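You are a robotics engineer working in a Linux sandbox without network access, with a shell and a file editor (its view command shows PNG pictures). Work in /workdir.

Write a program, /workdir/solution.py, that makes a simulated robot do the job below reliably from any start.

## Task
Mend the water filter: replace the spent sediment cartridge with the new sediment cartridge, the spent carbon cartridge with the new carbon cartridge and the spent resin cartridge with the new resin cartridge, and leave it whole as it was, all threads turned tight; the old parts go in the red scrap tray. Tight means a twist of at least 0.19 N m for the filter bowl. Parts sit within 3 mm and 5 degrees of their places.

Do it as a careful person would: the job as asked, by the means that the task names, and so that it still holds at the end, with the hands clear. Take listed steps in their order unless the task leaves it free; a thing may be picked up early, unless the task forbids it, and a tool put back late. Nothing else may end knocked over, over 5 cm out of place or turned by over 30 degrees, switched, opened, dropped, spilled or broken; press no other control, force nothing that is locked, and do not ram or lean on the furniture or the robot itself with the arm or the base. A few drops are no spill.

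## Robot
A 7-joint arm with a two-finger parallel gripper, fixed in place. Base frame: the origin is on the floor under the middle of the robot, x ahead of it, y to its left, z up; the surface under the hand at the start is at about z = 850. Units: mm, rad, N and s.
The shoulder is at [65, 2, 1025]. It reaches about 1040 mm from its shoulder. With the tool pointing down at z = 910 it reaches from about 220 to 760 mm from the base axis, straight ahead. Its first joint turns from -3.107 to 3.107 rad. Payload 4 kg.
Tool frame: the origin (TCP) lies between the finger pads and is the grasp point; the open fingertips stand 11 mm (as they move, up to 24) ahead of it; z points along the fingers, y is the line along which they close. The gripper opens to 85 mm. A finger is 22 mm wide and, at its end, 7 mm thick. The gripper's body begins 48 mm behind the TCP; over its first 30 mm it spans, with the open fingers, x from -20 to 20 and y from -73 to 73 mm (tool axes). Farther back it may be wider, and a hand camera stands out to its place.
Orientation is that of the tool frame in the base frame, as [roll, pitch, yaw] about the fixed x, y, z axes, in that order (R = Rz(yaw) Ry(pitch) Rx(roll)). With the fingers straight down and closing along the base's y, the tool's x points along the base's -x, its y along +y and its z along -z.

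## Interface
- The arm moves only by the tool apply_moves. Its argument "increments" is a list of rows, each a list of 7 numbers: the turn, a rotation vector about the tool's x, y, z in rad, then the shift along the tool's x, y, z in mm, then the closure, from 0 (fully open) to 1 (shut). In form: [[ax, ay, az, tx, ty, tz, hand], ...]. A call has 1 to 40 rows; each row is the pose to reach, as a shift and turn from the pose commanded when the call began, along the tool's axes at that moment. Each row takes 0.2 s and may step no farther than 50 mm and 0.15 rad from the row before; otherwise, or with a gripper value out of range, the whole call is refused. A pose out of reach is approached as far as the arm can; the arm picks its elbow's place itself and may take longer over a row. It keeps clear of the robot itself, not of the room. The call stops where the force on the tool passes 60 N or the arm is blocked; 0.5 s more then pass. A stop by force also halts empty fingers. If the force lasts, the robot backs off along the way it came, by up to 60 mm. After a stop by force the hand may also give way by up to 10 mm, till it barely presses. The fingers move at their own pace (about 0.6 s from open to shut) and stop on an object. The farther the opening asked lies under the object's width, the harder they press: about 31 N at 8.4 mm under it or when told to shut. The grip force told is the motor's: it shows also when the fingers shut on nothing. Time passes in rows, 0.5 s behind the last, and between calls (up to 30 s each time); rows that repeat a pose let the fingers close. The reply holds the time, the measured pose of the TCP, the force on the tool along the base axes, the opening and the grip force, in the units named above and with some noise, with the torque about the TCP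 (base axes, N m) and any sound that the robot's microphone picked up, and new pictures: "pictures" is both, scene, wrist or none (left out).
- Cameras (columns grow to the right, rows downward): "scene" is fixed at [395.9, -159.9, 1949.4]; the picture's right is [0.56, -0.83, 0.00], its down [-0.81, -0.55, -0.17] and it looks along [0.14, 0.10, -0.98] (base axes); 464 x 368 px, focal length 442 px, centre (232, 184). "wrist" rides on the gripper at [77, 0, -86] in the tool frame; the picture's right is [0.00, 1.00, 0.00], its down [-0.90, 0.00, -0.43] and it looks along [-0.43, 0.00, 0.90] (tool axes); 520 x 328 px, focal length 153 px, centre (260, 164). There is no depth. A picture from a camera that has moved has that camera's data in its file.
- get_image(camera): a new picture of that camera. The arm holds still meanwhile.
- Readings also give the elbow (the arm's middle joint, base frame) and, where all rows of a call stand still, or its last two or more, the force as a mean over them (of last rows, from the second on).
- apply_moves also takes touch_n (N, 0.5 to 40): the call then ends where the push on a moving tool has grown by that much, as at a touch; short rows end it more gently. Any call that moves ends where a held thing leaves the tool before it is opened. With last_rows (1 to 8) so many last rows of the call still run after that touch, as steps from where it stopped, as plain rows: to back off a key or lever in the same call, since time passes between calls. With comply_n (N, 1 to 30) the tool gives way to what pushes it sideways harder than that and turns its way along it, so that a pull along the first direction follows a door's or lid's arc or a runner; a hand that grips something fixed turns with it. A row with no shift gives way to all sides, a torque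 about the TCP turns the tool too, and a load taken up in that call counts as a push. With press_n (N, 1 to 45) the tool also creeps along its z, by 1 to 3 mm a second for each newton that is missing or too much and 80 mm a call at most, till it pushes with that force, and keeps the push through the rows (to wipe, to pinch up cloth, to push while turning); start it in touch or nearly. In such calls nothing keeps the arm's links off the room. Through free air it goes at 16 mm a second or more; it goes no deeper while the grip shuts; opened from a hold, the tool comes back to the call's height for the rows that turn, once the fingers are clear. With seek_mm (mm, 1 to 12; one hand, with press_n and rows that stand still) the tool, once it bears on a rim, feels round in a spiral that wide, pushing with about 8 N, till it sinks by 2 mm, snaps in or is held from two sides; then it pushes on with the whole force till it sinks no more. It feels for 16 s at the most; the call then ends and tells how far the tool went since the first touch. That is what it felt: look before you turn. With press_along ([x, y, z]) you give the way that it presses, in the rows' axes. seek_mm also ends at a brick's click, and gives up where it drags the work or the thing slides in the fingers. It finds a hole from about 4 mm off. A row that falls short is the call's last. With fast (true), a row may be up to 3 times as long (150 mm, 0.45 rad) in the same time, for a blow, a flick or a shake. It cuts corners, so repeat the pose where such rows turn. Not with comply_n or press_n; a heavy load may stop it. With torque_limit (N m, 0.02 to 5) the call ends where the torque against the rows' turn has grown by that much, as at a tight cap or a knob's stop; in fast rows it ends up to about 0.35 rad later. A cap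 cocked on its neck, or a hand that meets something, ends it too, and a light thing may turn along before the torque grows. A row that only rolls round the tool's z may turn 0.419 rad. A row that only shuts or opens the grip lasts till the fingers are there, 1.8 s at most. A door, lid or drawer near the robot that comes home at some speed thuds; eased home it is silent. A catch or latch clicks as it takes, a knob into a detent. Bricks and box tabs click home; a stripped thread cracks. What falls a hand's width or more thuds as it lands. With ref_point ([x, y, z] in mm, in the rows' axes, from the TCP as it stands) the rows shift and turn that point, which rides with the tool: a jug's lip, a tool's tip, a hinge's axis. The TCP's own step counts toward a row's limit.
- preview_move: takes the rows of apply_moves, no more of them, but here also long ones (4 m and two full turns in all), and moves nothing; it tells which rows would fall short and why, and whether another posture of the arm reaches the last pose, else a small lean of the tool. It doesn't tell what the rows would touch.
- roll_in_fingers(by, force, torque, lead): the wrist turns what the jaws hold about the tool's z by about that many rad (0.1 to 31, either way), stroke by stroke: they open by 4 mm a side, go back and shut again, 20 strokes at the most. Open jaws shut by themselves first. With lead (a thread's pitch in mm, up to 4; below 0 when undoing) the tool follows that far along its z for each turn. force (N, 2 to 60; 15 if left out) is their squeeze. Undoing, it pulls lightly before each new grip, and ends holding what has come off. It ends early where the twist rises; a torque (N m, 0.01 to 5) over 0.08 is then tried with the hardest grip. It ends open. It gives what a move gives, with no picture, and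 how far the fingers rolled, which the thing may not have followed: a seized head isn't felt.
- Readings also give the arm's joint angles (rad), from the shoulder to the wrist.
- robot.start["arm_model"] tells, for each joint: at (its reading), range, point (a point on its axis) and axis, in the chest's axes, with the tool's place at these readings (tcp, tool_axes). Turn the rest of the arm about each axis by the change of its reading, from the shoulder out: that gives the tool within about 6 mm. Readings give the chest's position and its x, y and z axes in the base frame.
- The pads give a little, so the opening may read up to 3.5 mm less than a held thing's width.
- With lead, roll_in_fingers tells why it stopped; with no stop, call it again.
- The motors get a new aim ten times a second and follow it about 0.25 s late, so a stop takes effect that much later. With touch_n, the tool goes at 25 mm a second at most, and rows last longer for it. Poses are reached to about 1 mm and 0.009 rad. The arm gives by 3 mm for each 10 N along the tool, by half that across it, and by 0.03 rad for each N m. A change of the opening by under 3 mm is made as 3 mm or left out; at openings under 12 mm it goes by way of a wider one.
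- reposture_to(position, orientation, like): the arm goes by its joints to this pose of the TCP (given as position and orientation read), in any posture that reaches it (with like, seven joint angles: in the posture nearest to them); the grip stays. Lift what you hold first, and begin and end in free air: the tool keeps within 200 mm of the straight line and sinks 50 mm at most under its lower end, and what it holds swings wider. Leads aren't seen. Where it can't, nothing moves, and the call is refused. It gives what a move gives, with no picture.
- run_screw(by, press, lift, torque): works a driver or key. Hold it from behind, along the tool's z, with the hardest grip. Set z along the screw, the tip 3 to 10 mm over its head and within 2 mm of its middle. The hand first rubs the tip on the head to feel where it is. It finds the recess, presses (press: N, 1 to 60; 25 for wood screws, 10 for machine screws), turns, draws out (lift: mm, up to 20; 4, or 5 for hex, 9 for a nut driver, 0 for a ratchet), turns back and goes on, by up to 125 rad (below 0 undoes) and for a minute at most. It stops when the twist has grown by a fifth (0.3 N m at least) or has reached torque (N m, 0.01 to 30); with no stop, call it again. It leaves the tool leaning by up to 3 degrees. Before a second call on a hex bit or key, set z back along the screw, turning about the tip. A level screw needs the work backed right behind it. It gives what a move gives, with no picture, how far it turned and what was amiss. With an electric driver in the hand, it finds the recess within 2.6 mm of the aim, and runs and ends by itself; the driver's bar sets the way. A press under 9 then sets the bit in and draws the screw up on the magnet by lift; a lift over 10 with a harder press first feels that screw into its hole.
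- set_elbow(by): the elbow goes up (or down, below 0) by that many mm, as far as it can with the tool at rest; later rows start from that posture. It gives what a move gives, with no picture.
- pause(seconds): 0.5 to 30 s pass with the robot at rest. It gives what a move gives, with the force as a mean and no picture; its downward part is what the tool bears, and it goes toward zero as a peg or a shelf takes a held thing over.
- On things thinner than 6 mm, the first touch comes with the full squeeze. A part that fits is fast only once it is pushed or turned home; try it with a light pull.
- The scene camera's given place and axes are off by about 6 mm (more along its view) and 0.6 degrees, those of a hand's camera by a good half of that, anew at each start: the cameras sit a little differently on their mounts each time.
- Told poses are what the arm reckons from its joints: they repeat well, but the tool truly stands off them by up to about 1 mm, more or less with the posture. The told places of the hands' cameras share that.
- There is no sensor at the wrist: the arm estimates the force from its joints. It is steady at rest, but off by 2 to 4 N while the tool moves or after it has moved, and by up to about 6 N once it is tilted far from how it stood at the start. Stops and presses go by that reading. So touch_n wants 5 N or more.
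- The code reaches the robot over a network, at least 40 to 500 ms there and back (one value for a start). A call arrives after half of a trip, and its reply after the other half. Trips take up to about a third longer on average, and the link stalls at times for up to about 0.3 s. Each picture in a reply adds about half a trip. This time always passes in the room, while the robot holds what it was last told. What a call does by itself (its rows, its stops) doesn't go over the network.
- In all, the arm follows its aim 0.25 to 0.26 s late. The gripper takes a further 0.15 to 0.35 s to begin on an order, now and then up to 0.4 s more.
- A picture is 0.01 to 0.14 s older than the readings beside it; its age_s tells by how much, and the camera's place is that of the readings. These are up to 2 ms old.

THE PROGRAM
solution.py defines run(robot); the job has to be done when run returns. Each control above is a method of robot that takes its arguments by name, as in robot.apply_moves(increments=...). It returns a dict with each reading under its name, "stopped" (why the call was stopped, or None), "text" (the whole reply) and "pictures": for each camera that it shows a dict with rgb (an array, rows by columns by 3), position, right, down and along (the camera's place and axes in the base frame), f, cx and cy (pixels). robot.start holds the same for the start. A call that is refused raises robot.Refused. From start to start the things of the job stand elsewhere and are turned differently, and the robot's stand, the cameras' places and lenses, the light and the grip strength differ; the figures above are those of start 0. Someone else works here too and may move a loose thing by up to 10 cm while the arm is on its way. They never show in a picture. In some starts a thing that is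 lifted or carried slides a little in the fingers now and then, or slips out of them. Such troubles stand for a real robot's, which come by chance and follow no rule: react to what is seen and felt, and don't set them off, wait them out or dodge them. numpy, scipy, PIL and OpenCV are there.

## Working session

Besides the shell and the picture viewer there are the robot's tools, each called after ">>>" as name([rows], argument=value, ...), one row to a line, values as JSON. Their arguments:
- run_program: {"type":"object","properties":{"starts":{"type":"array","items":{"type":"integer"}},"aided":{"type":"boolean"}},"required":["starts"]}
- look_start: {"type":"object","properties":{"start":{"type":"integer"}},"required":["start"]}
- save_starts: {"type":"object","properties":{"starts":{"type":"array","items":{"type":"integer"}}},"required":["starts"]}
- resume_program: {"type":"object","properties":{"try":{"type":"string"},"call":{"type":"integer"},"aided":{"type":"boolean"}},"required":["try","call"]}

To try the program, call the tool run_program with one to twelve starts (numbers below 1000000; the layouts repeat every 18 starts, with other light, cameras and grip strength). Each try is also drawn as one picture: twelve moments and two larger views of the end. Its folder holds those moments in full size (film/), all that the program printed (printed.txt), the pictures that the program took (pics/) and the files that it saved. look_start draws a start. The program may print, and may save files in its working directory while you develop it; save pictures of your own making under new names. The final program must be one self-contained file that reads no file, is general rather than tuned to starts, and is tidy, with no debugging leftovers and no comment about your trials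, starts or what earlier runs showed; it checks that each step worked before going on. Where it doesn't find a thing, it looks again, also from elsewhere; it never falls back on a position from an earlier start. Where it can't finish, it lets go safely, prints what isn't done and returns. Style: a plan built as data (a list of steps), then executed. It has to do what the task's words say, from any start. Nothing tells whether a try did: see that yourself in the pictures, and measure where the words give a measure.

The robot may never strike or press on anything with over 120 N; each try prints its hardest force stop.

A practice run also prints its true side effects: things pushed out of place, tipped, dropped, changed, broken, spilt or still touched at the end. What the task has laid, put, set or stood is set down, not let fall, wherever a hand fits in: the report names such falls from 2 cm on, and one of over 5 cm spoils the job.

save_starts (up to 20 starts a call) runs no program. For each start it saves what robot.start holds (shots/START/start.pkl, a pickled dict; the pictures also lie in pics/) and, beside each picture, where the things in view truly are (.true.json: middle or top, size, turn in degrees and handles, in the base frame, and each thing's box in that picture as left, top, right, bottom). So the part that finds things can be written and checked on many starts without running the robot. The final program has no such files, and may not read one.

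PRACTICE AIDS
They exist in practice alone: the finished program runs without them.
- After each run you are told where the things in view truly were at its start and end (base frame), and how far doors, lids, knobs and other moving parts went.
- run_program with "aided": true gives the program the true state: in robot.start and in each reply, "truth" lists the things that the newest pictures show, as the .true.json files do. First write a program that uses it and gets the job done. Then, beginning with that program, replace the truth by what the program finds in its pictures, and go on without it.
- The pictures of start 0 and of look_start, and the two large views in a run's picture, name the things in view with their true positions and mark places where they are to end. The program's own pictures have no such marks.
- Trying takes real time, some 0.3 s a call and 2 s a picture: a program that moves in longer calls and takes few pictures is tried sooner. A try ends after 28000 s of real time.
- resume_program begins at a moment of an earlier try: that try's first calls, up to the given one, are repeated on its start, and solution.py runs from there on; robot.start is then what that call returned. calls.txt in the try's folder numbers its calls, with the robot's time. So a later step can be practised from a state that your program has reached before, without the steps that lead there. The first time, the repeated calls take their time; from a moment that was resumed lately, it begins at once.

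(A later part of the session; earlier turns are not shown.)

```bash
cd /workdir && wc -l src/*.py && cat src/head0.py src/geom.py src/view.py
```

```text
   72 src/collect.py
   74 src/eyes.py
   83 src/geom.py
  123 src/goals.py
    9 src/head0.py
  600 src/job.py
  240 src/motion.py
   90 src/parts.py
  274 src/shapes.py
   38 src/trace.py
  114 src/view.py
 1717 total
import pickle
from dataclasses import dataclass, field

import cv2
import numpy as np
from scipy.spatial.transform import Rotation

FULL_OPEN = 85.0
BENCH = 850.0
# ----------------------------------------------------------------------------
# Geometry
# ----------------------------------------------------------------------------

UP = np.array([0.0, 0.0, 1.0])


def wrap(angle):
    return (angle + np.pi) % (2 * np.pi) - np.pi


def norm(v):
    return np.linalg.norm(v, axis=-1)


def unit(v):
    return v / np.maximum(norm(v), 1e-9)[..., None]


def dot(a, b):
    return np.sum(a * b, axis=-1)


def turn(vector):
    return cv2.Rodrigues(np.asarray(vector, float))[0]


def rotvec(R):
    return Rotation.from_matrix(R).as_rotvec()


def point(xy, z):
    return np.array([xy[0], xy[1], z], float)


def direction(angle):
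    """Level unit vectors."""
    return np.stack([np.cos(angle), np.sin(angle), np.zeros_like(angle, float)], axis=-1)


def bearing(v):
    return np.arctan2(v[1], v[0])


def lattice(x, y, z):
    return np.stack(np.meshgrid(x, y, z, indexing="ij"), axis=-1).reshape(-1, 3).astype(float)


def orient(heading, lean=0.0):
    """Fingers down, camera on the side `heading`, fingers tipped that way by `lean`."""
    return turn(heading * UP) @ turn([0, -lean, 0]) @ np.diag([1.0, -1.0, -1.0])


@dataclass(frozen=True)
class Pose:
    p: np.ndarray
    R: np.ndarray = field(default_factory=lambda: np.eye(3))

    def __matmul__(self, other):
        return Pose(self.place(other.p), self.R @ other.R)

    def inverse(self):
        return Pose(-self.R.T @ self.p, self.R.T)

    def place(self, points):
        return np.asarray(points, float) @ self.R.T + self.p

    def shifted(self, by):
        return Pose(self.p + by, self.R)

    def at_height(self, z):
        return Pose(point(self.p, z), self.R)

    def turned(self, vector, pivot):
        return Pose(pivot + turn(vector) @ (self.p - pivot), turn(vector) @ self.R)

    @property
    def axis(self):
        return self.R[:, 2]

    @property
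    def heading(self):
        return bearing(self.R[:, 0])
# ----------------------------------------------------------------------------
# Pictures
# ----------------------------------------------------------------------------

WOOD_RGB = np.array([200.0, 160.0, 105.0], np.float32)


def ramp(x, zero, one):
    return np.clip((x - zero) / (one - zero), 0, 1)


def band(x, a, b, c, d):
    return np.minimum(ramp(x, a, b), ramp(x, d, c))


# How surely a pixel has a colour, from hue (degrees), saturation and value.
COLOURS = {
    "wood": lambda h, s, v: band(h, 25, 28, 41, 45) * band(s, 0.29, 0.35, 0.68, 0.76) * ramp(v, 0.25, 0.35),
    "orange": lambda h, s, v: (band(h, 11, 15, 27, 32) * ramp(v, 0.2, 0.35)
                               * ramp(s + ramp(h, 29, 23) * 0.3, 0.6, 0.72)),
    "red": lambda h, s, v: band(h, -15, -5, 12, 16) * ramp(s, 0.4, 0.55) * ramp(v, 0.15, 0.3),
    "green": lambda h, s, v: band(h, 75, 92, 140, 165) * ramp(s, 0.22, 0.38) * ramp(v, 0.08, 0.15),
    "blue": lambda h, s, v: (band(h, 203, 211, 240, 260) * ramp(v, 0.04, 0.1)
                             * ramp(s + ramp(v, 0.55, 0.75) * 0.32, 0.45, 0.58)),
    "navy": lambda h, s, v: band(h, 200, 212, 250, 275) * ramp(s, 0.2, 0.4) * ramp(v, 0.03, 0.08),
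    "white": lambda h, s, v: ramp(s, 0.45, 0.33) * ramp(v, 0.3, 0.42),
    "dim": lambda h, s, v: ramp(v, 0.55, 0.4),
    "black": lambda h, s, v: ramp(v, 0.26, 0.14),
    "yellow": lambda h, s, v: band(h, 28, 34, 55, 65) * ramp(s, 0.62, 0.75) * ramp(v, 0.12, 0.22),
    "brown": lambda h, s, v: ramp(v, 0.55, 0.42) * np.maximum(band(h, 0, 10, 60, 90), ramp(v, 0.2, 0.1)),
}


def to_hsv(rgb):
    h, s, v = cv2.split(cv2.cvtColor(rgb / 255, cv2.COLOR_RGB2HSV))
    return (h + 30) % 360 - 30, s, v


def bench_gain(rgb):
    """Channel gains that give the bench's wood its usual colour."""
    pixels = rgb[::2, ::2].reshape(-1, 3).astype(np.float32)
    r, g, b = pixels.T
    wood = (r > 1.08 * g) & (r < 1.55 * g) & (g > 1.25 * b) & (g < 2.2 * b) & (r > 70)
    if wood.sum() < 500:
        return None
    return WOOD_RGB / np.median(pixels[wood], axis=0)


def sample(image, uv):
    """Bilinear values at pixel positions of any shape; zero outside the picture."""
    flat = uv.reshape(-1, 2).clip(-9, 9999).astype(np.float32)
    pad = 1000 - len(flat) % 1000
    grid = np.vstack([flat, np.zeros((pad, 2), np.float32)]).reshape(-1, 1000, 2)
    values = cv2.remap(image, grid, None, cv2.INTER_LINEAR)
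    return values.reshape(-1, *image.shape[2:])[:len(flat)].reshape(*uv.shape[:-1], *image.shape[2:])


class View:
    """A colour-balanced picture with its camera. `clear` marks what the robot does not cover."""

    def __init__(self, picture, gain, mount, robot_blocks):
        self.rgb = picture["rgb"].astype(np.float32) * gain.astype(np.float32)
        u, _, vt = np.linalg.svd(np.array([picture[k] for k in ("right", "down", "along")], float))
        self.told = Pose(np.array(picture["position"], float), (u @ vt).T)
        self.f = picture["f"]
        self.centre = np.array([picture["cx"], picture["cy"]]) - 0.5
        self.hsv = to_hsv(cv2.GaussianBlur(self.rgb, (0, 0), 0.6))
        self.maps = {}
        self.clear = np.ones(self.rgb.shape[:2], np.float32)
        self.clear[[0, 1, -2, -1]] = self.clear[:, [0, 1, -2, -1]] = 0
        self.remount(mount)
        self.cover(robot_blocks)

    def remount(self, mount):
        """Shifts and turns the camera from its told place, along its own axes."""
        self.camera = self.told @ Pose(mount[:3], turn(mount[3:]))

    def cover(self, blocks):
        for corners in blocks:
            outline = np.rint(self.project(corners).clip(-3000, 3000)).astype(np.int32)
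            cv2.fillConvexPoly(self.clear, cv2.convexHull(outline), 0.0)
        self.maps = {}

    def project(self, points):
        local = (points - self.camera.p) @ self.camera.R
        return self.centre + self.f * local[..., :2] / np.maximum(local[..., 2:], 1e-3)

    def colour(self, name):
        if name not in self.maps:
            either = np.max([COLOURS[one](*self.hsv) for one in name.split(" or ")], axis=0)
            self.maps[name] = (either * self.clear).astype(np.float32)
        return self.maps[name]

    def shows(self, name, points):
        return sample(self.colour(name), self.project(points))

    def sees(self, points):
        return sample(self.clear, self.project(points))

    def edges(self, uv, outward, colour, reach):
        """How far along `outward` the border of a patch of `colour` lies; NaN where there is none."""
        steps = np.arange(-reach - 2, reach + 2.01, 0.5)
        line = uv[:, None] + steps[:, None] * outward[:, None]
        along = outward[:, None, ::-1] * [1, -1]
        rgb = sum(sample(self.rgb, line + k * along) for k in (-0.8, 0, 0.8)) / 3
        inside, clear = sample(self.colour(colour), line), sample(self.clear, line)
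        slope = norm(rgb[:, 4:-2] - rgb[:, 2:-4])
        merit = (slope[:, 1:-1] * np.maximum(inside[:, :-8], inside[:, 1:-7]) * (1 - 0.6 * inside[:, 8:])
                 * np.minimum(clear[:, :-8], clear[:, 8:]) * np.exp(-0.5 * (steps[4:-4] / reach) ** 2))
        merit *= (slope[:, 1:-1] >= slope[:, :-2]) & (slope[:, 1:-1] >= slope[:, 2:])
        best, rows = merit.argmax(axis=1), np.arange(len(uv))
        before, peak, after = (slope[rows, best + k] for k in range(3))
        offset = steps[4 + best] + 0.25 * (after - before) / np.maximum(2 * peak - before - after, 1e-3)
        return np.where(merit[rows, best] > 5, offset, np.nan)
```

```bash
cd /workdir && cat src/shapes.py src/motion.py
```

```text
# ----------------------------------------------------------------------------
# Shapes: what the parts look like. A shape's origin is the middle of its foot.
#
# probes() tells, for many places at once, where a colour should (or should not) show.
# outline() tells where its borders lie: points, their tangents, and points just inside.
# ----------------------------------------------------------------------------

@dataclass(frozen=True)
class Probe:
    points: np.ndarray
    colour: str
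    wanted: bool
    weight: float = 1.0
    shares: np.ndarray = 1.0


@dataclass(frozen=True)
class Section:
    low: float
    high: float
    radius: float
    colour: str = None
    weight: float = 1.0


class Round:
    """A stack of cylinders, from the top down."""

    def __init__(self, *sections):
        self.sections = sections
        self.height = sections[0].high
        self.radius = max(s.radius for s in sections)
        self.telltales = [(s.colour, np.array([0, 0, (s.low + s.high) / 2])) for s in sections[:1]]

    def probes(self, places, R, view):
        axis = R[:, 2]
        for s in self.sections:
            if s.colour is None:
                continue
            half = (s.high - s.low) / 2
            middle = (places + axis * (s.low + half))[:, None]
            pixel = norm(view.camera.p - middle) / view.f
            sight = unit(view.camera.p - middle)
            cos = dot(sight, axis)
            sin = np.sqrt(1.000001 - cos ** 2)
            across = unit(np.cross(axis, sight))
            facing = np.cross(across, axis)
            end = (s.high == self.height) - (s.low == 0)
            angles = np.linspace(-0.9, 0.9, 5)[:, None]
            side = middle + s.radius * (np.cos(angles) * facing + np.sin(angles) * across)
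            aslant = np.maximum(sin - self.radius / (pixel * view.f), 0)
            side_area = 4 * s.radius * half * aslant
            if not end:
                points = np.concatenate([side + k * half * axis for k in (-0.6, 0, 0.6)], axis=1)
                yield Probe(points, s.colour, True, s.weight * ramp(2 * half * aslant / pixel, 1, 8)[:, 0])
                continue
            angles = np.arange(8)[:, None] * np.pi / 4
            face = middle + end * half * axis + 0.7 * s.radius * (np.cos(angles) * facing + np.sin(angles) * across)
            face_area = np.pi * s.radius ** 2 * np.maximum(end * cos, 0) * s.radius / self.radius
            shares = np.concatenate([side_area.repeat(5, 1) / 5, face_area.repeat(8, 1) / 8], axis=1)
            weight = s.weight * ramp((side_area + face_area) / (2 * s.radius * pixel), 0.3, 3)[:, 0]
            yield Probe(np.concatenate([side, face], axis=1), s.colour, True, weight, shares)
            margin = 4 + 1.5 * pixel
            tall = (half * sin + s.radius * abs(cos) + margin)[..., None] * np.cross(sight, across)
            wide = (s.radius + margin)[..., None] * across
            yield Probe(middle + 1.08 * (np.cos(angles) * wide + np.sin(angles) * tall), s.colour, False, weight)

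    def outline(self, eye):
        out = direction(np.arange(64) * np.pi / 32)
        for s in self.sections:
            if s.colour is None or (s.high < self.height and s.low > 0):
                continue
            points, tangents = [], []
            for z, sign in ((s.low, -1), (s.high, 1)):
                rim = s.radius * out + z * UP
                border = (sign * (eye[2] - z) > 0) != (dot(eye - rim, out) > 0)
                border &= np.arange(64) % (1 if s.radius > 12 else 2) == 0
                points.append(rim[border])
                tangents.append(np.cross(UP, out[border]))
            if norm(eye[:2]) > 2 * s.radius:
                sides = direction(bearing(eye) + np.arccos(s.radius / norm(eye[:2])) * np.array([-1, 1]))
                for z in np.arange(s.low + 2, s.high - 1, 2):
                    points.append(s.radius * sides + z * UP)
                    tangents.append([UP, UP])
            points, tangents = np.vstack(points), np.vstack(tangents)
            shown = ~self.hides(points, eye, s)
            colour = s.colour + " or dim" if s.low == 0 and eye[2] > self.height else s.colour
            yield colour, points[shown], tangents[shown], (s.low + s.high) / 2 * UP

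    def hides(self, points, eye, but=None):
        rays = points[:, None] + unit(eye - points)[:, None] * np.arange(4, 140, 4)[:, None]
        hidden = np.zeros(len(points), bool)
        for s in self.sections:
            if s is not but:
                hidden |= ((norm(rays[..., :2]) < s.radius) & (rays[..., 2] > s.low) & (rays[..., 2] < s.high)).any(1)
        return hidden

    def hull(self, margin=0.0):
        out = direction(np.arange(16) * np.pi / 8)
        return np.vstack([(s.radius + margin) * out + z * UP
                          for s in self.sections for z in (s.low - margin, s.high + margin)])


class Block:
    """A box of one colour, with holes through it along its middle line."""

    def __init__(self, length, width, height, colour, holes=(), hole_radius=0.0):
        self.half = np.array([length, width]) / 2
        self.height, self.colour = height, colour
        self.holes = lattice(holes, 0, height)
        self.hole_radius = hole_radius
        self.radius = width / 2
        self.telltales = [(colour, np.array([x * length, 0, height])) for x in (-0.2, 0.2)]

    def probes(self, places, R, view):
        (a, b), z = self.half, self.height
        pixel = np.median(norm(view.camera.p - places)) / view.f
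        gap = 9 + 2 * pixel
        top = lattice(np.linspace(6 - a, a - 6, 13), (-0.7 * b, 0.7 * b), z)
        flanks = lattice(np.linspace(-a, a, 9), (-b - gap, b + gap), z / 2)
        ends = lattice((-a - gap, a + gap), (-b / 2, 0, b / 2), z / 2)
        for points, wanted, weight in ((top, True, 1), (flanks, False, 1), (ends, False, 0.7), (self.holes, False, 0.5)):
            if len(points):
                yield Probe(places[:, None] + points @ R.T, self.colour, wanted, weight)

    def outline(self, eye):
        middle = self.height / 2 * UP
        half = point(self.half, self.height / 2)
        axes, sight = np.eye(3), eye - middle
        for along in (0, 1):
            steps = np.arange(3 - half[along], half[along] - 2, 4)[:, None] * axes[along]
            for side in (-1, 1):
                for level in (-1, 1):
                    if (side * sight[1 - along] > half[1 - along]) != (level * sight[2] > half[2]):
                        points = middle + steps + side * half * axes[1 - along] + level * half * UP
                        yield self.colour, points, np.tile(axes[along], (len(points), 1)), middle + steps
        out = direction(np.arange(20) * np.pi / 10)
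        for hole in self.holes:
            yield self.colour, hole + self.hole_radius * out, np.cross(UP, out), hole + 2 * self.hole_radius * out

    def hull(self, margin=0.0):
        a, b = self.half + margin
        return lattice((-a, a), (-b, b), (-margin, self.height + margin))


class Row:
    """Round parts that stand in a row along x."""

    def __init__(self, shape, offsets):
        self.shape = shape
        self.offsets = lattice(offsets, 0, 0)
        self.height = shape.height
        self.telltales = [(colour, spot + offset) for colour, spot in shape.telltales for offset in self.offsets]

    def probes(self, places, R, view):
        each = [self.shape.probes(places + R @ offset, R, view) for offset in self.offsets]
        for alike in zip(*each):
            shares = [np.broadcast_to(p.shares, p.points.shape[:2]) for p in alike]
            yield Probe(np.concatenate([p.points for p in alike], axis=1), alike[0].colour, alike[0].wanted,
                        np.mean([p.weight for p in alike], axis=0), np.concatenate(shares, axis=1))

    def outline(self, eye):
        for k, offset in enumerate(self.offsets):
            for colour, points, tangents, inner in self.shape.outline(eye - offset):
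                shown = np.ones(len(points), bool)
                for other in np.delete(self.offsets, k, axis=0):
                    shown &= ~self.shape.hides(points + offset - other, eye - other)
                yield colour, points[shown] + offset, tangents[shown], inner + offset


# ----------------------------------------------------------------------------
# Finding a shape roughly, and fitting it exactly
# ----------------------------------------------------------------------------

def match(shape, places, R, view):
    """How well (0 to 1) a view agrees with the shape at each of the places."""
    score = None
    for probe in shape.probes(places, R, view):
        uv = view.project(probe.points)
        shares = np.broadcast_to(probe.shares, uv.shape[:2])
        shares = shares / np.maximum(shares.sum(1, keepdims=True), 1e-9)
        seen = dot(sample(view.clear, uv), shares)
        shown = dot(sample(view.colour(probe.colour), uv), shares)
        if score is None:
            score = ramp(seen, 0.1, 0.6)
        wrong = (seen - shown if probe.wanted else shown) + 0.25 * (1 - seen) ** 2
        score = score * (1 - probe.weight * wrong / (seen + (1 - seen) ** 2))
    return score


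def search(shape, lies, views, centre, span, step=4.0, least=0.2):
    """Likely poses within `span` of `centre`, best first, as (score, pose).

    `lies` lists the ways that the shape may lie, as poses of it over the origin.
    """
    offsets = np.arange(-span, span + 1, step)
    grid = lattice(centre[0] + offsets, centre[1] + offsets, 0)
    found = []
    for view in views:
        for lie in lies:
            places = grid + lie.p
            for colour, spot in shape.telltales:
                spots = places + lie.R @ spot
                places = places[view.shows(colour, spots) > 0.2]
            if len(places):
                scores = match(shape, places, lie.R, view)
                best = [k for k in np.argsort(-scores)[:60] if scores[k] > least]
                found += [(scores[k], Pose(places[k], lie.R)) for k in best]
    distinct = []
    for score, pose in sorted(found, key=lambda f: -f[0]):
        if all(norm(middle_of(shape, pose) - middle_of(shape, other)) > 30 for _, other in distinct):
            distinct.append((score, pose))
    return distinct


def middle_of(shape, pose):
    return pose.place(shape.height / 2 * UP)


def border_marks(shape, pose, view, reach):
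    """Points of the shape's outline, with the pixels and directions of the edges found for them."""
    marks, expected = [], 0
    for colour, points, tangents, inner in shape.outline(pose.inverse().place(view.camera.p)):
        uv = view.project(pose.place(points))
        outward = unit(view.project(pose.place(points + 0.1 * tangents)) - uv)[:, ::-1] * [1, -1]
        outward *= np.sign(dot(outward, uv - view.project(pose.place(inner))))[:, None]
        shown = sample(view.clear, uv + 2 * outward) * sample(view.clear, uv - 2 * outward) > 0.9
        if shown.any():
            expected += shown.sum()
            edge = uv[shown] + outward[shown] * view.edges(uv[shown], outward[shown], colour, reach)[:, None]
            marks.append(np.hstack([points[shown], edge, outward[shown]])[np.isfinite(edge[:, 0])])
    return np.vstack(marks + [np.zeros((0, 7))]), expected


@dataclass(frozen=True)
class Fit:
    pose: Pose
    support: float
    count: int
    mount: np.ndarray


def fit(shape, pose, views, spread, axes=np.eye(3), pivot=None, mount_spread=None, reaches=(5, 3, 2, 1.5, 1.5)):
    """Moves the pose till the shape's outline lies on the edges in the views.

    `spread` is how far it may be off: three shifts and three turns (about `pivot`) along `axes`.
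    With `mount_spread`, the camera's place on its mount is fitted as well.
    """
    pivot = middle_of(shape, pose) if pivot is None else pivot
    scale = np.concatenate([spread, [0.3], np.zeros(6) if mount_spread is None else mount_spread])
    free = np.flatnonzero(scale)
    x = np.zeros(13)

    def posed(x):
        if mount_spread is not None:
            for view in views:
                view.remount(x[7:])
        return pose.turned(axes @ x[3:6], pivot).shifted(axes @ x[:3])

    def misses(x):
        now = posed(x)
        return np.concatenate([dot(view.project(now.place(m[:, :3])) - m[:, 3:5], m[:, 5:]) + x[6]
                               for view, m in zip(views, marks)])

    for reach in reaches:
        marks, expected = zip(*(border_marks(shape, posed(x), view, reach) for view in views))
        for softness in (reach / 2, reach / 3, reach / 4):
            miss = misses(x)
            slopes = np.array([(misses(x + 1e-3 * scale[k] * np.eye(13)[k]) - miss) / 1e-3 for k in free])
            weighted = slopes / (1 + (miss / softness) ** 2)
            x[free] -= scale[free] * np.linalg.solve(weighted @ slopes.T + np.eye(len(free)),
                                                     weighted @ miss + x[free] / scale[free])
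    count = int((abs(misses(x)) < 0.7).sum())
    return Fit(posed(x), count / max(sum(expected), 1), count, x[7:])
# ----------------------------------------------------------------------------
# The arm
# ----------------------------------------------------------------------------

TIPS = np.array([0.0, 0.0, 24.0])   # the fingertips, in tool axes
SPARE = 14.0                        # stretch that the arm keeps in hand where it can


class Mishap(Exception):
    """Something went wrong; the step may be tried again."""


class Dropped(Mishap):
    """The held part has left the fingers."""


def split_turn(R):
    """An orientation as a heading, and a tilt from straight down that rides with the heading."""
    axis = np.cross(-UP, R[:, 2])
    tilt = unit(axis) * np.arctan2(norm(axis), -R[2, 2])
    heading = bearing(turn(-tilt) @ R[:, 0])
    return heading, turn(-heading * UP) @ tilt


class Arm:
    """Moves in base coordinates, on top of the robot's relative rows."""

    def __init__(self, robot):
        self.robot = robot
        model = robot.start["arm_model"]
        joints = np.array(model["point"])
        self.shoulder = np.array(robot.start["chest position"]) + point(joints[0], joints[1][2])
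        self.upper = norm(joints[3] - joints[1])
        self.fore = norm(joints[5] - joints[3])
        self.hand_length = norm(np.array(model["tcp"]) - joints[5])
        self.bend_limit = model["range"][5][1]
        self.closure = 0.0
        self.load_width = None
        self.note(robot.start)

    def note(self, reply):
        """Takes in a reply and returns why the call was stopped."""
        self.reply = reply
        self.pose = Pose(np.array(reply["position"], float),
                         Rotation.from_euler("xyz", reply["orientation"]).as_matrix())
        self.joints = np.array(reply["joint angles"], float)
        self.opening = reply["opening"]
        stopped = reply["stopped"] or ""
        trace("arm", self)
        if self.load_width and ("left the tool" in stopped or self.opening < self.load_width - 8):
            self.load_width = None
            raise Dropped("it slipped out of the fingers")
        return stopped

    # What the arm can reach, with its elbow up

    def azimuth(self, p):
        return bearing(p - self.shoulder)

    def radius(self, p):
        return norm((p - self.shoulder)[..., :2])

    def around(self, azimuth, radius, z):
        return point(self.shoulder + radius * direction(azimuth), z)

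    def wrist(self, hand):
        return hand.p - self.hand_length * hand.axis

    def spare(self, hand):
        return self.upper + self.fore - norm(self.wrist(hand) - self.shoulder)

    def wrist_angles(self, hand):
        """The last three joints: the forearm's roll, the wrist's bend and the hand's spin."""
        span = self.wrist(hand) - self.shoulder
        length, along = norm(span), unit(span)
        run = min((length ** 2 + self.upper ** 2 - self.fore ** 2) / (2 * length), self.upper)
        elbow = run * along + np.sqrt(self.upper ** 2 - run ** 2) * unit(UP - along[2] * along)
        forearm, side = unit(span - elbow), unit(np.cross(UP, span))
        hinge = unit(np.cross(forearm, hand.axis))
        return (np.arctan2(hand.axis @ side, hand.axis @ np.cross(side, forearm)),
                np.arccos(np.clip(forearm @ hand.axis, -1, 1)),
                np.arctan2(hand.R[:, 0] @ hinge, hand.R[:, 0] @ np.cross(hand.axis, hinge)))

    def reaches(self, hand, spare=SPARE):
        if self.spare(hand) < spare or self.radius(self.wrist(hand)) < 270:
            return False
        roll, bend, spin = self.wrist_angles(hand)
        return abs(roll) < 1.6 and 0.35 < bend < self.bend_limit - 0.08 and abs(spin) < 2.75

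    def within_reach(self, hand, about=TIPS, spare=SPARE):
        """The pose, tipped toward the shoulder about a point of the tool as little as it takes."""
        pivot = hand.place(about)
        axis = direction(self.azimuth(pivot) - np.pi / 2)
        for tip in np.arange(0, 1.2, 0.01):
            tipped = hand.turned(axis * tip, pivot)
            if self.spare(tipped) >= spare:
                break
        return tipped

    # Paths

    def leg(self, start, end, about, step, spin=None):
        """Poses that take the tool's point `about` straight from one pose to another.

        Given the hand's present `spin`, they go round the shoulder instead, and the hand
        turns the way that its last joint allows.
        """
        if self.spare(end) < 2:
            end = self.within_reach(end, about)
        a, b = start.place(about), end.place(about)
        (heading, tilt0), (heading1, tilt1) = split_turn(start.R), split_turn(end.R)
        swing, sweep = wrap(heading1 - heading), wrap(self.azimuth(b) - self.azimuth(a))
        if spin is not None:
            free = self.wrist_angles(end)[2] - spin + sweep
            swing = free + wrap(swing - free)
        spares = np.minimum([self.spare(start), self.spare(end)], SPARE) - 0.5

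        def between(s):
            spot = a + s * (b - a)
            if spin is not None:
                radius = self.radius(a) + s * (self.radius(b) - self.radius(a))
                spot = self.around(self.azimuth(a) + s * sweep, radius, spot[2])
            R = turn((heading + s * swing) * UP) @ turn(tilt0 + s * (tilt1 - tilt0)) @ orient(0)
            return self.within_reach(Pose(spot - R @ about, R), about, spares @ [1 - s, s])

        count = int(max(np.ceil(norm(b - a) / step), np.ceil(abs(swing) / 0.13), 1))
        while count < 300:
            poses = [start] + [between(s) for s in np.arange(1, count + 1) / count]
            if all(norm(p.p - q.p) < 44 and norm(rotvec(p.R.T @ q.R)) < 0.135 for p, q in zip(poses, poses[1:])):
                return poses[1:]
            count += 1 + count // 5
        raise Mishap("there is no smooth way there")

    def follow(self, poses, **options):
        while poses:
            rows = []
            for pose in poses[:40]:
                relative = self.pose.inverse() @ pose
                if norm(rotvec(relative.R)) > 2.0:
                    break
                rows.append([float(v) for v in (*rotvec(relative.R), *relative.p, self.closure)])
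            poses = poses[len(rows):]
            stopped = self.note(self.robot.apply_moves(increments=rows, **options))
            if stopped:
                return stopped
        return ""

    def glide(self, poses, tolerance=2.0):
        """Follows poses through free air, and corrects what is left of the way."""
        target = poses[-1]
        for _ in range(3):
            stopped = self.follow(poses + [target])
            if stopped:
                raise Mishap("the arm was " + stopped)
            if norm(target.p - self.pose.p) + 60 * norm(rotvec(target.R.T @ self.pose.R)) < tolerance:
                return
            poses = self.leg(self.pose, target, TIPS, 20)
        if norm(target.p - self.pose.p) > 4:
            raise Mishap("the arm falls short of its aim")

    def move(self, target, about=TIPS, step=25.0, tolerance=2.0):
        self.glide(self.leg(self.pose, target, about, step), tolerance)

    def travel(self, target, about=TIPS, floor=BENCH + 180):
        """Up till the tool's point `about` is at `floor`, round the shoulder, and down."""
        def raised(hand):
            return hand.shifted(max(floor - hand.place(about)[2], 0) * UP)

        step = 32.0 if self.load_width else 42.0
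        poses = self.leg(self.pose, raised(self.pose), about, step)
        spin = self.joints[6] + wrap(self.wrist_angles(poses[-1])[2] - self.joints[6])
        poses += self.leg(poses[-1], raised(target), about, step, spin)
        self.glide(poses + self.leg(poses[-1], target, about, 25.0))

    def feel(self, target, about=TIPS, step=3.0):
        """Moves slowly toward a pose; returns whether something was touched on the way."""
        return bool(self.follow(self.leg(self.pose, target, about, step), touch_n=8))

    def press_down(self, force, **options):
        down = [float(v) for v in -self.pose.R[2]]
        self.follow([self.pose] * 4, press_n=force, press_along=down, **options)

    def set_opening(self, opening):
        """The fingers go to this opening during the next move."""
        self.load_width = None
        self.closure = float(np.clip(1 - opening / FULL_OPEN, 0, 1))

    def open_to(self, opening):
        self.set_opening(opening)
        self.follow([self.pose])

    def roll(self, **options):
        self.load_width = None
        stopped = self.note(self.robot.roll_in_fingers(**options))
        self.set_opening(self.opening)
        return stopped, abs(self.reply["fingers rolled"])

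    def raise_elbow(self):
        if abs(self.joints[2]) > 0.45:
            self.note(self.robot.set_elbow(by=150))

    def settle_posture(self, hand):
        """Goes by the joints to the elbow-up posture, in which the hand can spin both ways."""
        like = [self.azimuth(hand.p), 0.4, 0.0, 1.1, 0.0, 1.6, self.wrist_angles(hand)[2]]
        self.note(self.robot.reposture_to(
            position=[float(v) for v in hand.p],
            orientation=[float(v) for v in Rotation.from_matrix(hand.R).as_euler("xyz")],
            like=[float(v) for v in like]))

    def hand_blocks(self):
        return [self.pose.place(block) for block in finger_blocks(self.opening)]

    def arm_blocks(self):
        cube = lattice((-1, 1), (-1, 1), (-1, 1))
        joints = [point(self.shoulder, BENCH - 100), self.shoulder, np.array(self.reply["elbow"]),
                  self.wrist(self.pose), self.pose.place([0, 0, -110])]
        links = [np.vstack([a + 52 * cube, b + 52 * cube]) for a, b in zip(joints, joints[1:])]
        return links + [self.pose.place(CAMERA_BLOCK)] + self.hand_blocks()


CAMERA_BLOCK = lattice((40, 66, 92), (-45, -15, 15, 45), (-110, -74))


def finger_blocks(opening):
    """Convex blocks, in tool axes, that cover the fingers and the front of the gripper's body."""
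    half = opening / 2
    tip = 25 - 13 * min(opening / FULL_OPEN, 1) ** 2.5
    blocks = [lattice((-19, 19), (-45, 45), (-75, -48))]
    for side in (-1, 1):
        knuckle = lattice((-16, 16), side * np.array([half - 3, half + 26]), (tip - 52, tip - 36))
        blocks.append(lattice((-12, 12), side * np.array([half - 0.5, half + 9]), (tip - 40, tip)))
        blocks.append(np.vstack([knuckle, lattice((-15, 15), side * np.array([half + 2, half + 12]), tip - 20)]))
        blocks.append(np.vstack([knuckle, lattice((-22, 22), side * np.array([5, half + 36]), -75)]))
    return blocks


def hand_points(opening):
    """Points on the outside of the hand and wrist, in tool axes."""
    ring = 46 * direction(np.arange(8) * np.pi / 4)
    return np.vstack(finger_blocks(opening) + [CAMERA_BLOCK] + [ring - z * UP for z in range(90, 331, 40)])
```

```bash
cd /workdir && cat src/eyes.py src/parts.py src/goals.py
```

```text
# ----------------------------------------------------------------------------
# The cameras, and a map of what stands on the bench
# ----------------------------------------------------------------------------

class Eyes:
    def __init__(self, robot, arm):
        self.robot, self.arm = robot, arm
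        self.gain = {"scene": np.ones(3), "wrist": np.ones(3)}
        self.mount = {"scene": np.zeros(6), "wrist": np.zeros(6)}
        self.recent = []

    def look(self, camera="wrist"):
        reply = self.robot.get_image(camera=camera)
        picture = reply["pictures"][camera]
        gain = bench_gain(picture["rgb"])
        if gain is not None:
            self.gain[camera] = gain
        robot_blocks = self.arm.hand_blocks() if camera == "wrist" else self.arm.arm_blocks()
        view = View(picture, self.gain[camera], self.mount[camera], robot_blocks)
        trace("view", view, camera, reply)
        return view

    def survey(self):
        """Pictures of both cameras, which are kept for the map."""
        views = [self.look("wrist"), self.look("scene")]
        self.recent = self.recent[-4:] + views
        return views


class Clutter:
    """How high things stand on the bench. Space is empty where the wood shows through it."""

    CELL = 6.0

    def __init__(self, views, centre):
        steps = np.arange(-900, 901, self.CELL)
        self.cells = lattice(centre[0] + steps, centre[1] + steps, BENCH).reshape(len(steps), len(steps), 3)
        self.tops = np.zeros(self.cells.shape[:2], np.float32)
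        standing = np.ones(self.tops.shape, bool)
        for ground, heights in (("wood", range(0, 36, 12)), ("wood or red", range(36, 260, 12))):
            masks = [cv2.erode(cv2.medianBlur(view.colour(ground), 5), np.ones((5, 5))) for view in views]
            for height in heights:
                points = self.cells[standing] + height * UP
                shown = [sample(mask, view.project(points)) for mask, view in zip(masks, views)]
                standing[standing] = np.max(shown, axis=0) < 0.5
                self.tops[standing] = height + 6
        self.bare = self.tops == 0
        for view in views[-2:]:
            doubt = (view.sees(self.cells) > 0.9) & (view.shows("wood", self.cells) < 0.15)
            self.bare &= cv2.medianBlur(doubt.astype(np.uint8), 3) == 0

    def add(self, things):
        """Puts in known things, and works out how much bare wood there is round each cell."""
        for shape, pose in things:
            self.tops = np.maximum(self.tops, self.heights_of(shape, pose))
        free = (self.bare & (self.tops == 0)).astype(np.uint8)
        self.room = self.CELL * cv2.distanceTransform(free, cv2.DIST_L2, 5)

    def heights_of(self, shape, pose, margin=0.0):
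        corners = pose.place(shape.hull(margin))
        heights = np.zeros(self.tops.shape, np.float32)
        outline = cv2.convexHull(np.rint(self.index(corners)).astype(np.int32))
        return cv2.fillConvexPoly(heights, outline, float(corners[:, 2].max() - BENCH))

    def index(self, points):
        return (points - self.cells[0, 0])[..., 1::-1] / self.CELL

    def leave_out(self, shape, pose):
        self.tops[self.heights_of(shape, pose, 12) > 0] = 0

    def intrusion(self, points):
        """How deep, summed over the points, they lie in what stands on the bench."""
        tops = sample(self.tops, self.index(points))
        return np.clip(BENCH + tops - points[:, 2], 0, 30)[tops > 3].sum()
# ----------------------------------------------------------------------------
# The parts of the job
# ----------------------------------------------------------------------------

KINDS = ("sediment", "carbon", "resin")
CAP_COLOURS = {"sediment": "blue", "carbon": "green", "resin": "orange"}
NEW_COLOURS = {"sediment": "white", "carbon": "black", "resin": "yellow"}

PITCH = 82.0            # from one station of the filter to the next
SEAT = BENCH + 36       # height of the base's top, on which cartridges and bowls sit
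THREAD_RUN = 7.4        # how much higher a bowl sits before it is screwed down
THREAD_LEAD = 3.0
TIGHT = 0.5             # N m

BOWL = Round(Section(101, 113, 7.8, "navy"), Section(9, 101, 25), Section(0, 9, 27.5, "navy", 0.7))
BAR = Block(208, 34, 16, "orange", (-PITCH, 0, PITCH), 8.5)
BAR_SEAT = SEAT + 101
TRAY = Block(208, 128, 30, "red")
TRAY_FLOOR = BENCH + 4
FILTER_BULK = Block(290, 100, SEAT - BENCH, "white")


def cartridge(cap, body):
    return Round(Section(84, 92, 18.6, cap), Section(8, 84, 18, body, 0.8), Section(0, 8, 18.6, cap, 0.5))


def upright(p, heading=0.0):
    return Pose(np.asarray(p, float), turn(heading * UP))


def lying(shape, middle, heading):
    """A round part on its side, with its foot toward `heading`."""
    R = turn(heading * UP) @ turn([0, -np.pi / 2, 0])
    return Pose(middle - shape.height / 2 * R[:, 2], R)


def stands(pose):
    return pose.axis[2] > 0.95


@dataclass(eq=False)
class Part:
    """A loose part. `pose` is where it was last seen; `misses` are look-alikes that were ruled out."""
    name: str
    shape: object
    width: float
    grip_height: float
    pose: Pose = None
    misses: list = field(default_factory=list)

    @property
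    def round(self):
        return isinstance(self.shape, Round)

    def lies(self, fallen):
        """The ways in which it may lie, over the origin."""
        if not self.round:
            levels = (BENCH, BAR_SEAT, BAR_SEAT + 12) if fallen else (BENCH,)
            return [upright(z * UP, a) for z in levels for a in np.arange(45) * np.pi / 45]
        lies = [upright((BENCH + 2) * UP)]
        if fallen:
            lies += [upright(SEAT * UP)]
            lies += [lying(self.shape, (z + self.shape.radius) * UP, a)
                     for z in (BENCH + 1, SEAT) for a in np.arange(36) * np.pi / 18]
        return lies

    def holds(self, pose):
        """Ways to hold it when it lies at `pose`, as (its pose in the tool frame, how awkward that is)."""
        if not self.round:
            return [(Pose(self.grip_height * UP, orient(side)).inverse(), 0) for side in (0, np.pi)]
        if stands(pose):
            return [(Pose(self.grip_height * UP, orient(0, lean)).inverse(), 60 * lean)
                    for lean in (0, 0.15, 0.3, 0.45, 0.6, 0.75)]
        if pose.axis[2] < -0.7:
            return [(Pose(14 * UP, orient(0, lean)).inverse(), 0) for lean in (2.3, -2.3)]
        raised = max(BENCH + 28 - pose.place((self.grip_height - 12) * UP)[2], 0)
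        return [(Pose(np.array([-np.sign(lean) * raised, 0, height]), orient(0, lean)).inverse(), 10 * abs(lean))
                for lean in (-0.65, -0.8, -0.95, 0.8, 0.95, 1.1, -1.3, 1.3, -np.pi / 2, np.pi / 2)
                for height in ((self.grip_height - 12,) if abs(lean) < 1.2 else (25, 46, 70))]

    def spins(self, pose, hold, azimuth, twists):
        """The poses of the part, all alike to look at, from which the hand may pick its heading."""
        if not self.round:
            return [pose]
        if abs(pose.axis[2]) > 0.7:
            sides = [direction(azimuth + twist) for twist in twists]
        else:
            sides = [UP * np.sign(hold.R[2, 0]) * -1]
        across = [unit(np.cross(pose.axis, side)) for side in sides]
        return [Pose(pose.p, np.column_stack([np.cross(y, pose.axis), y, pose.axis])) for y in across]
# ----------------------------------------------------------------------------
# Where parts are put
#
# places() offers poses as (pose, cost); review() checks one in a picture taken from above it
# and returns it corrected, or None; holds() tells whether the part is there.
# ----------------------------------------------------------------------------

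ANY_TWIST = np.arange(-2.4, 2.5, 0.4)


class OnBench:
    """Anywhere on bare wood, standing."""
    twists, fitted = ANY_TWIST, False

    def __init__(self, job):
        self.job = job

    def spots(self, clutter, room):
        """Well separated places near the filter, the roomiest first."""
        cells = clutter.cells
        distance = norm((cells - self.job.filter.p)[..., :2])
        radius = self.job.arm.radius(cells)
        cost = 0.08 * distance + np.maximum(75 - room, 0) + 0.3 * np.maximum(380 - radius, 0)
        cost[(room < 8) | (distance > 320) | (radius < 310) | (radius > 650)] = np.inf
        for _ in range(8):
            best = np.unravel_index(cost.argmin(), cost.shape)
            if np.isfinite(cost[best]):
                yield cells[best], cost[best]
                cost[norm(cells - cells[best]) < 40] = np.inf

    def places(self, part, clutter):
        if part.round:
            return [(upright(p), cost) for p, cost in self.spots(clutter, clutter.room - part.shape.radius)]
        # The bar goes where it leaves the best spot to the bowls.
        kept = [p for p, _ in self.spots(clutter, clutter.room - BOWL.radius)][:1]
        free = np.minimum.reduce([clutter.room] + [np.maximum(norm(clutter.cells - p) - 50, 0) for p in kept])
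        places = []
        for swing in np.arange(-1.2, 1.3, 0.3):
            heading = self.job.filter.heading + swing
            room = np.min([sample(free.astype(np.float32), clutter.index(clutter.cells + x * direction(heading)))
                           + 0.2 * abs(x) for x in np.linspace(-100, 100, 7)], axis=0) - 32
            places += [(upright(p, heading), cost + 5 * abs(swing)) for p, cost in self.spots(clutter, room)]
        return sorted(places, key=lambda place: place[1])[:16]

    def review(self, part, place, view):
        footprint = place.place(part.shape.hull()) * [1, 1, 0] + BENCH * UP
        middle = footprint.mean(axis=0)
        points = np.vstack([middle + share * (footprint - middle) for share in (0.2, 0.4, 0.6, 0.8, 1.0)])
        seen = view.sees(points).sum()
        return place if seen - view.shows("wood", points).sum() < 0.3 * seen + 2 else None

    def holds(self, part):
        return stands(part.pose) and part.pose.p[2] < BENCH + 9


class LaidOnBench(OnBench):
    """On its side on bare wood, turned so that it can be taken again and stood up."""

    def places(self, part, clutter):
        shape = part.shape
        return [(lying(shape, p + shape.radius * UP, self.job.arm.azimuth(p) + twist), cost)
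                for p, cost in self.spots(clutter, clutter.room - shape.height / 2)
                for twist in (-1.8, -1.2, -0.6, 0, 0.6, 1.2, 1.8)
                if self.job.can_stand_up(part, lying(shape, p + shape.radius * UP, self.job.arm.azimuth(p) + twist),
                                         clutter)]


class InTray:
    """Standing in the red scrap tray."""
    twists, fitted = ANY_TWIST, False

    def __init__(self, job):
        self.job = job

    def places(self, part, clutter):
        tray = self.job.tray
        inside = [p.pose.place(z * UP) for p in self.job.parts if p is not part and p.pose and self.holds(p)
                  for z in (0, 46, 92)]
        places = []
        for offset in lattice((-66, 0, 66), (-22, 0, 22), 0):
            p = point(tray.place(offset), TRAY_FLOOR)
            gap = min([norm((p - other)[:2]) for other in inside] + [60])
            if gap > 44:
                places.append((upright(p), 2 * (60 - gap) + 0.1 * self.job.arm.radius(p) - 0.5 * abs(offset[0])))
        return places

    def review(self, part, place, view):
        before = self.job.tray
        self.job.find_tray([view])
        return place if norm(self.job.tray.p - before.p) < 6 else None

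    def holds(self, part):
        middle = self.job.tray.inverse().place(middle_of(part.shape, part.pose))
        return bool((abs(middle[:2]) < TRAY.half - 12).all()) and middle[2] < 58


class OnFilter:
    """At a station of the filter (the middle one, for the bar), with the part's foot at `height`."""
    twists, fitted = (0.0,), True

    def __init__(self, job, offset, height, guided, push):
        self.job, self.offset, self.height = job, offset, height
        self.guided = guided   # from this far above its place, the part is threaded onto something
        self.push = push       # the force that presses it home

    def pose(self):
        return (self.job.filter @ Pose(np.array([self.offset, 0, 0]))).at_height(self.height)

    def places(self, part, clutter):
        return [(self.pose(), 0)]

    def review(self, part, place, view):
        before = self.pose()
        self.job.find_filter_again([view])
        after = self.pose()
        if norm(after.p - before.p) > 12:
            return None
        return place.turned(wrap(after.heading - before.heading) * UP, place.p).shifted(after.p - place.p)

    def holds(self, part):
        off = self.pose().inverse() @ part.pose
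        askew = 0 if part.round else abs(np.sin(off.heading))
        return stands(part.pose) and norm(off.p[:2]) < 2.5 and -THREAD_RUN < off.p[2] < 4 and askew < 0.04
```

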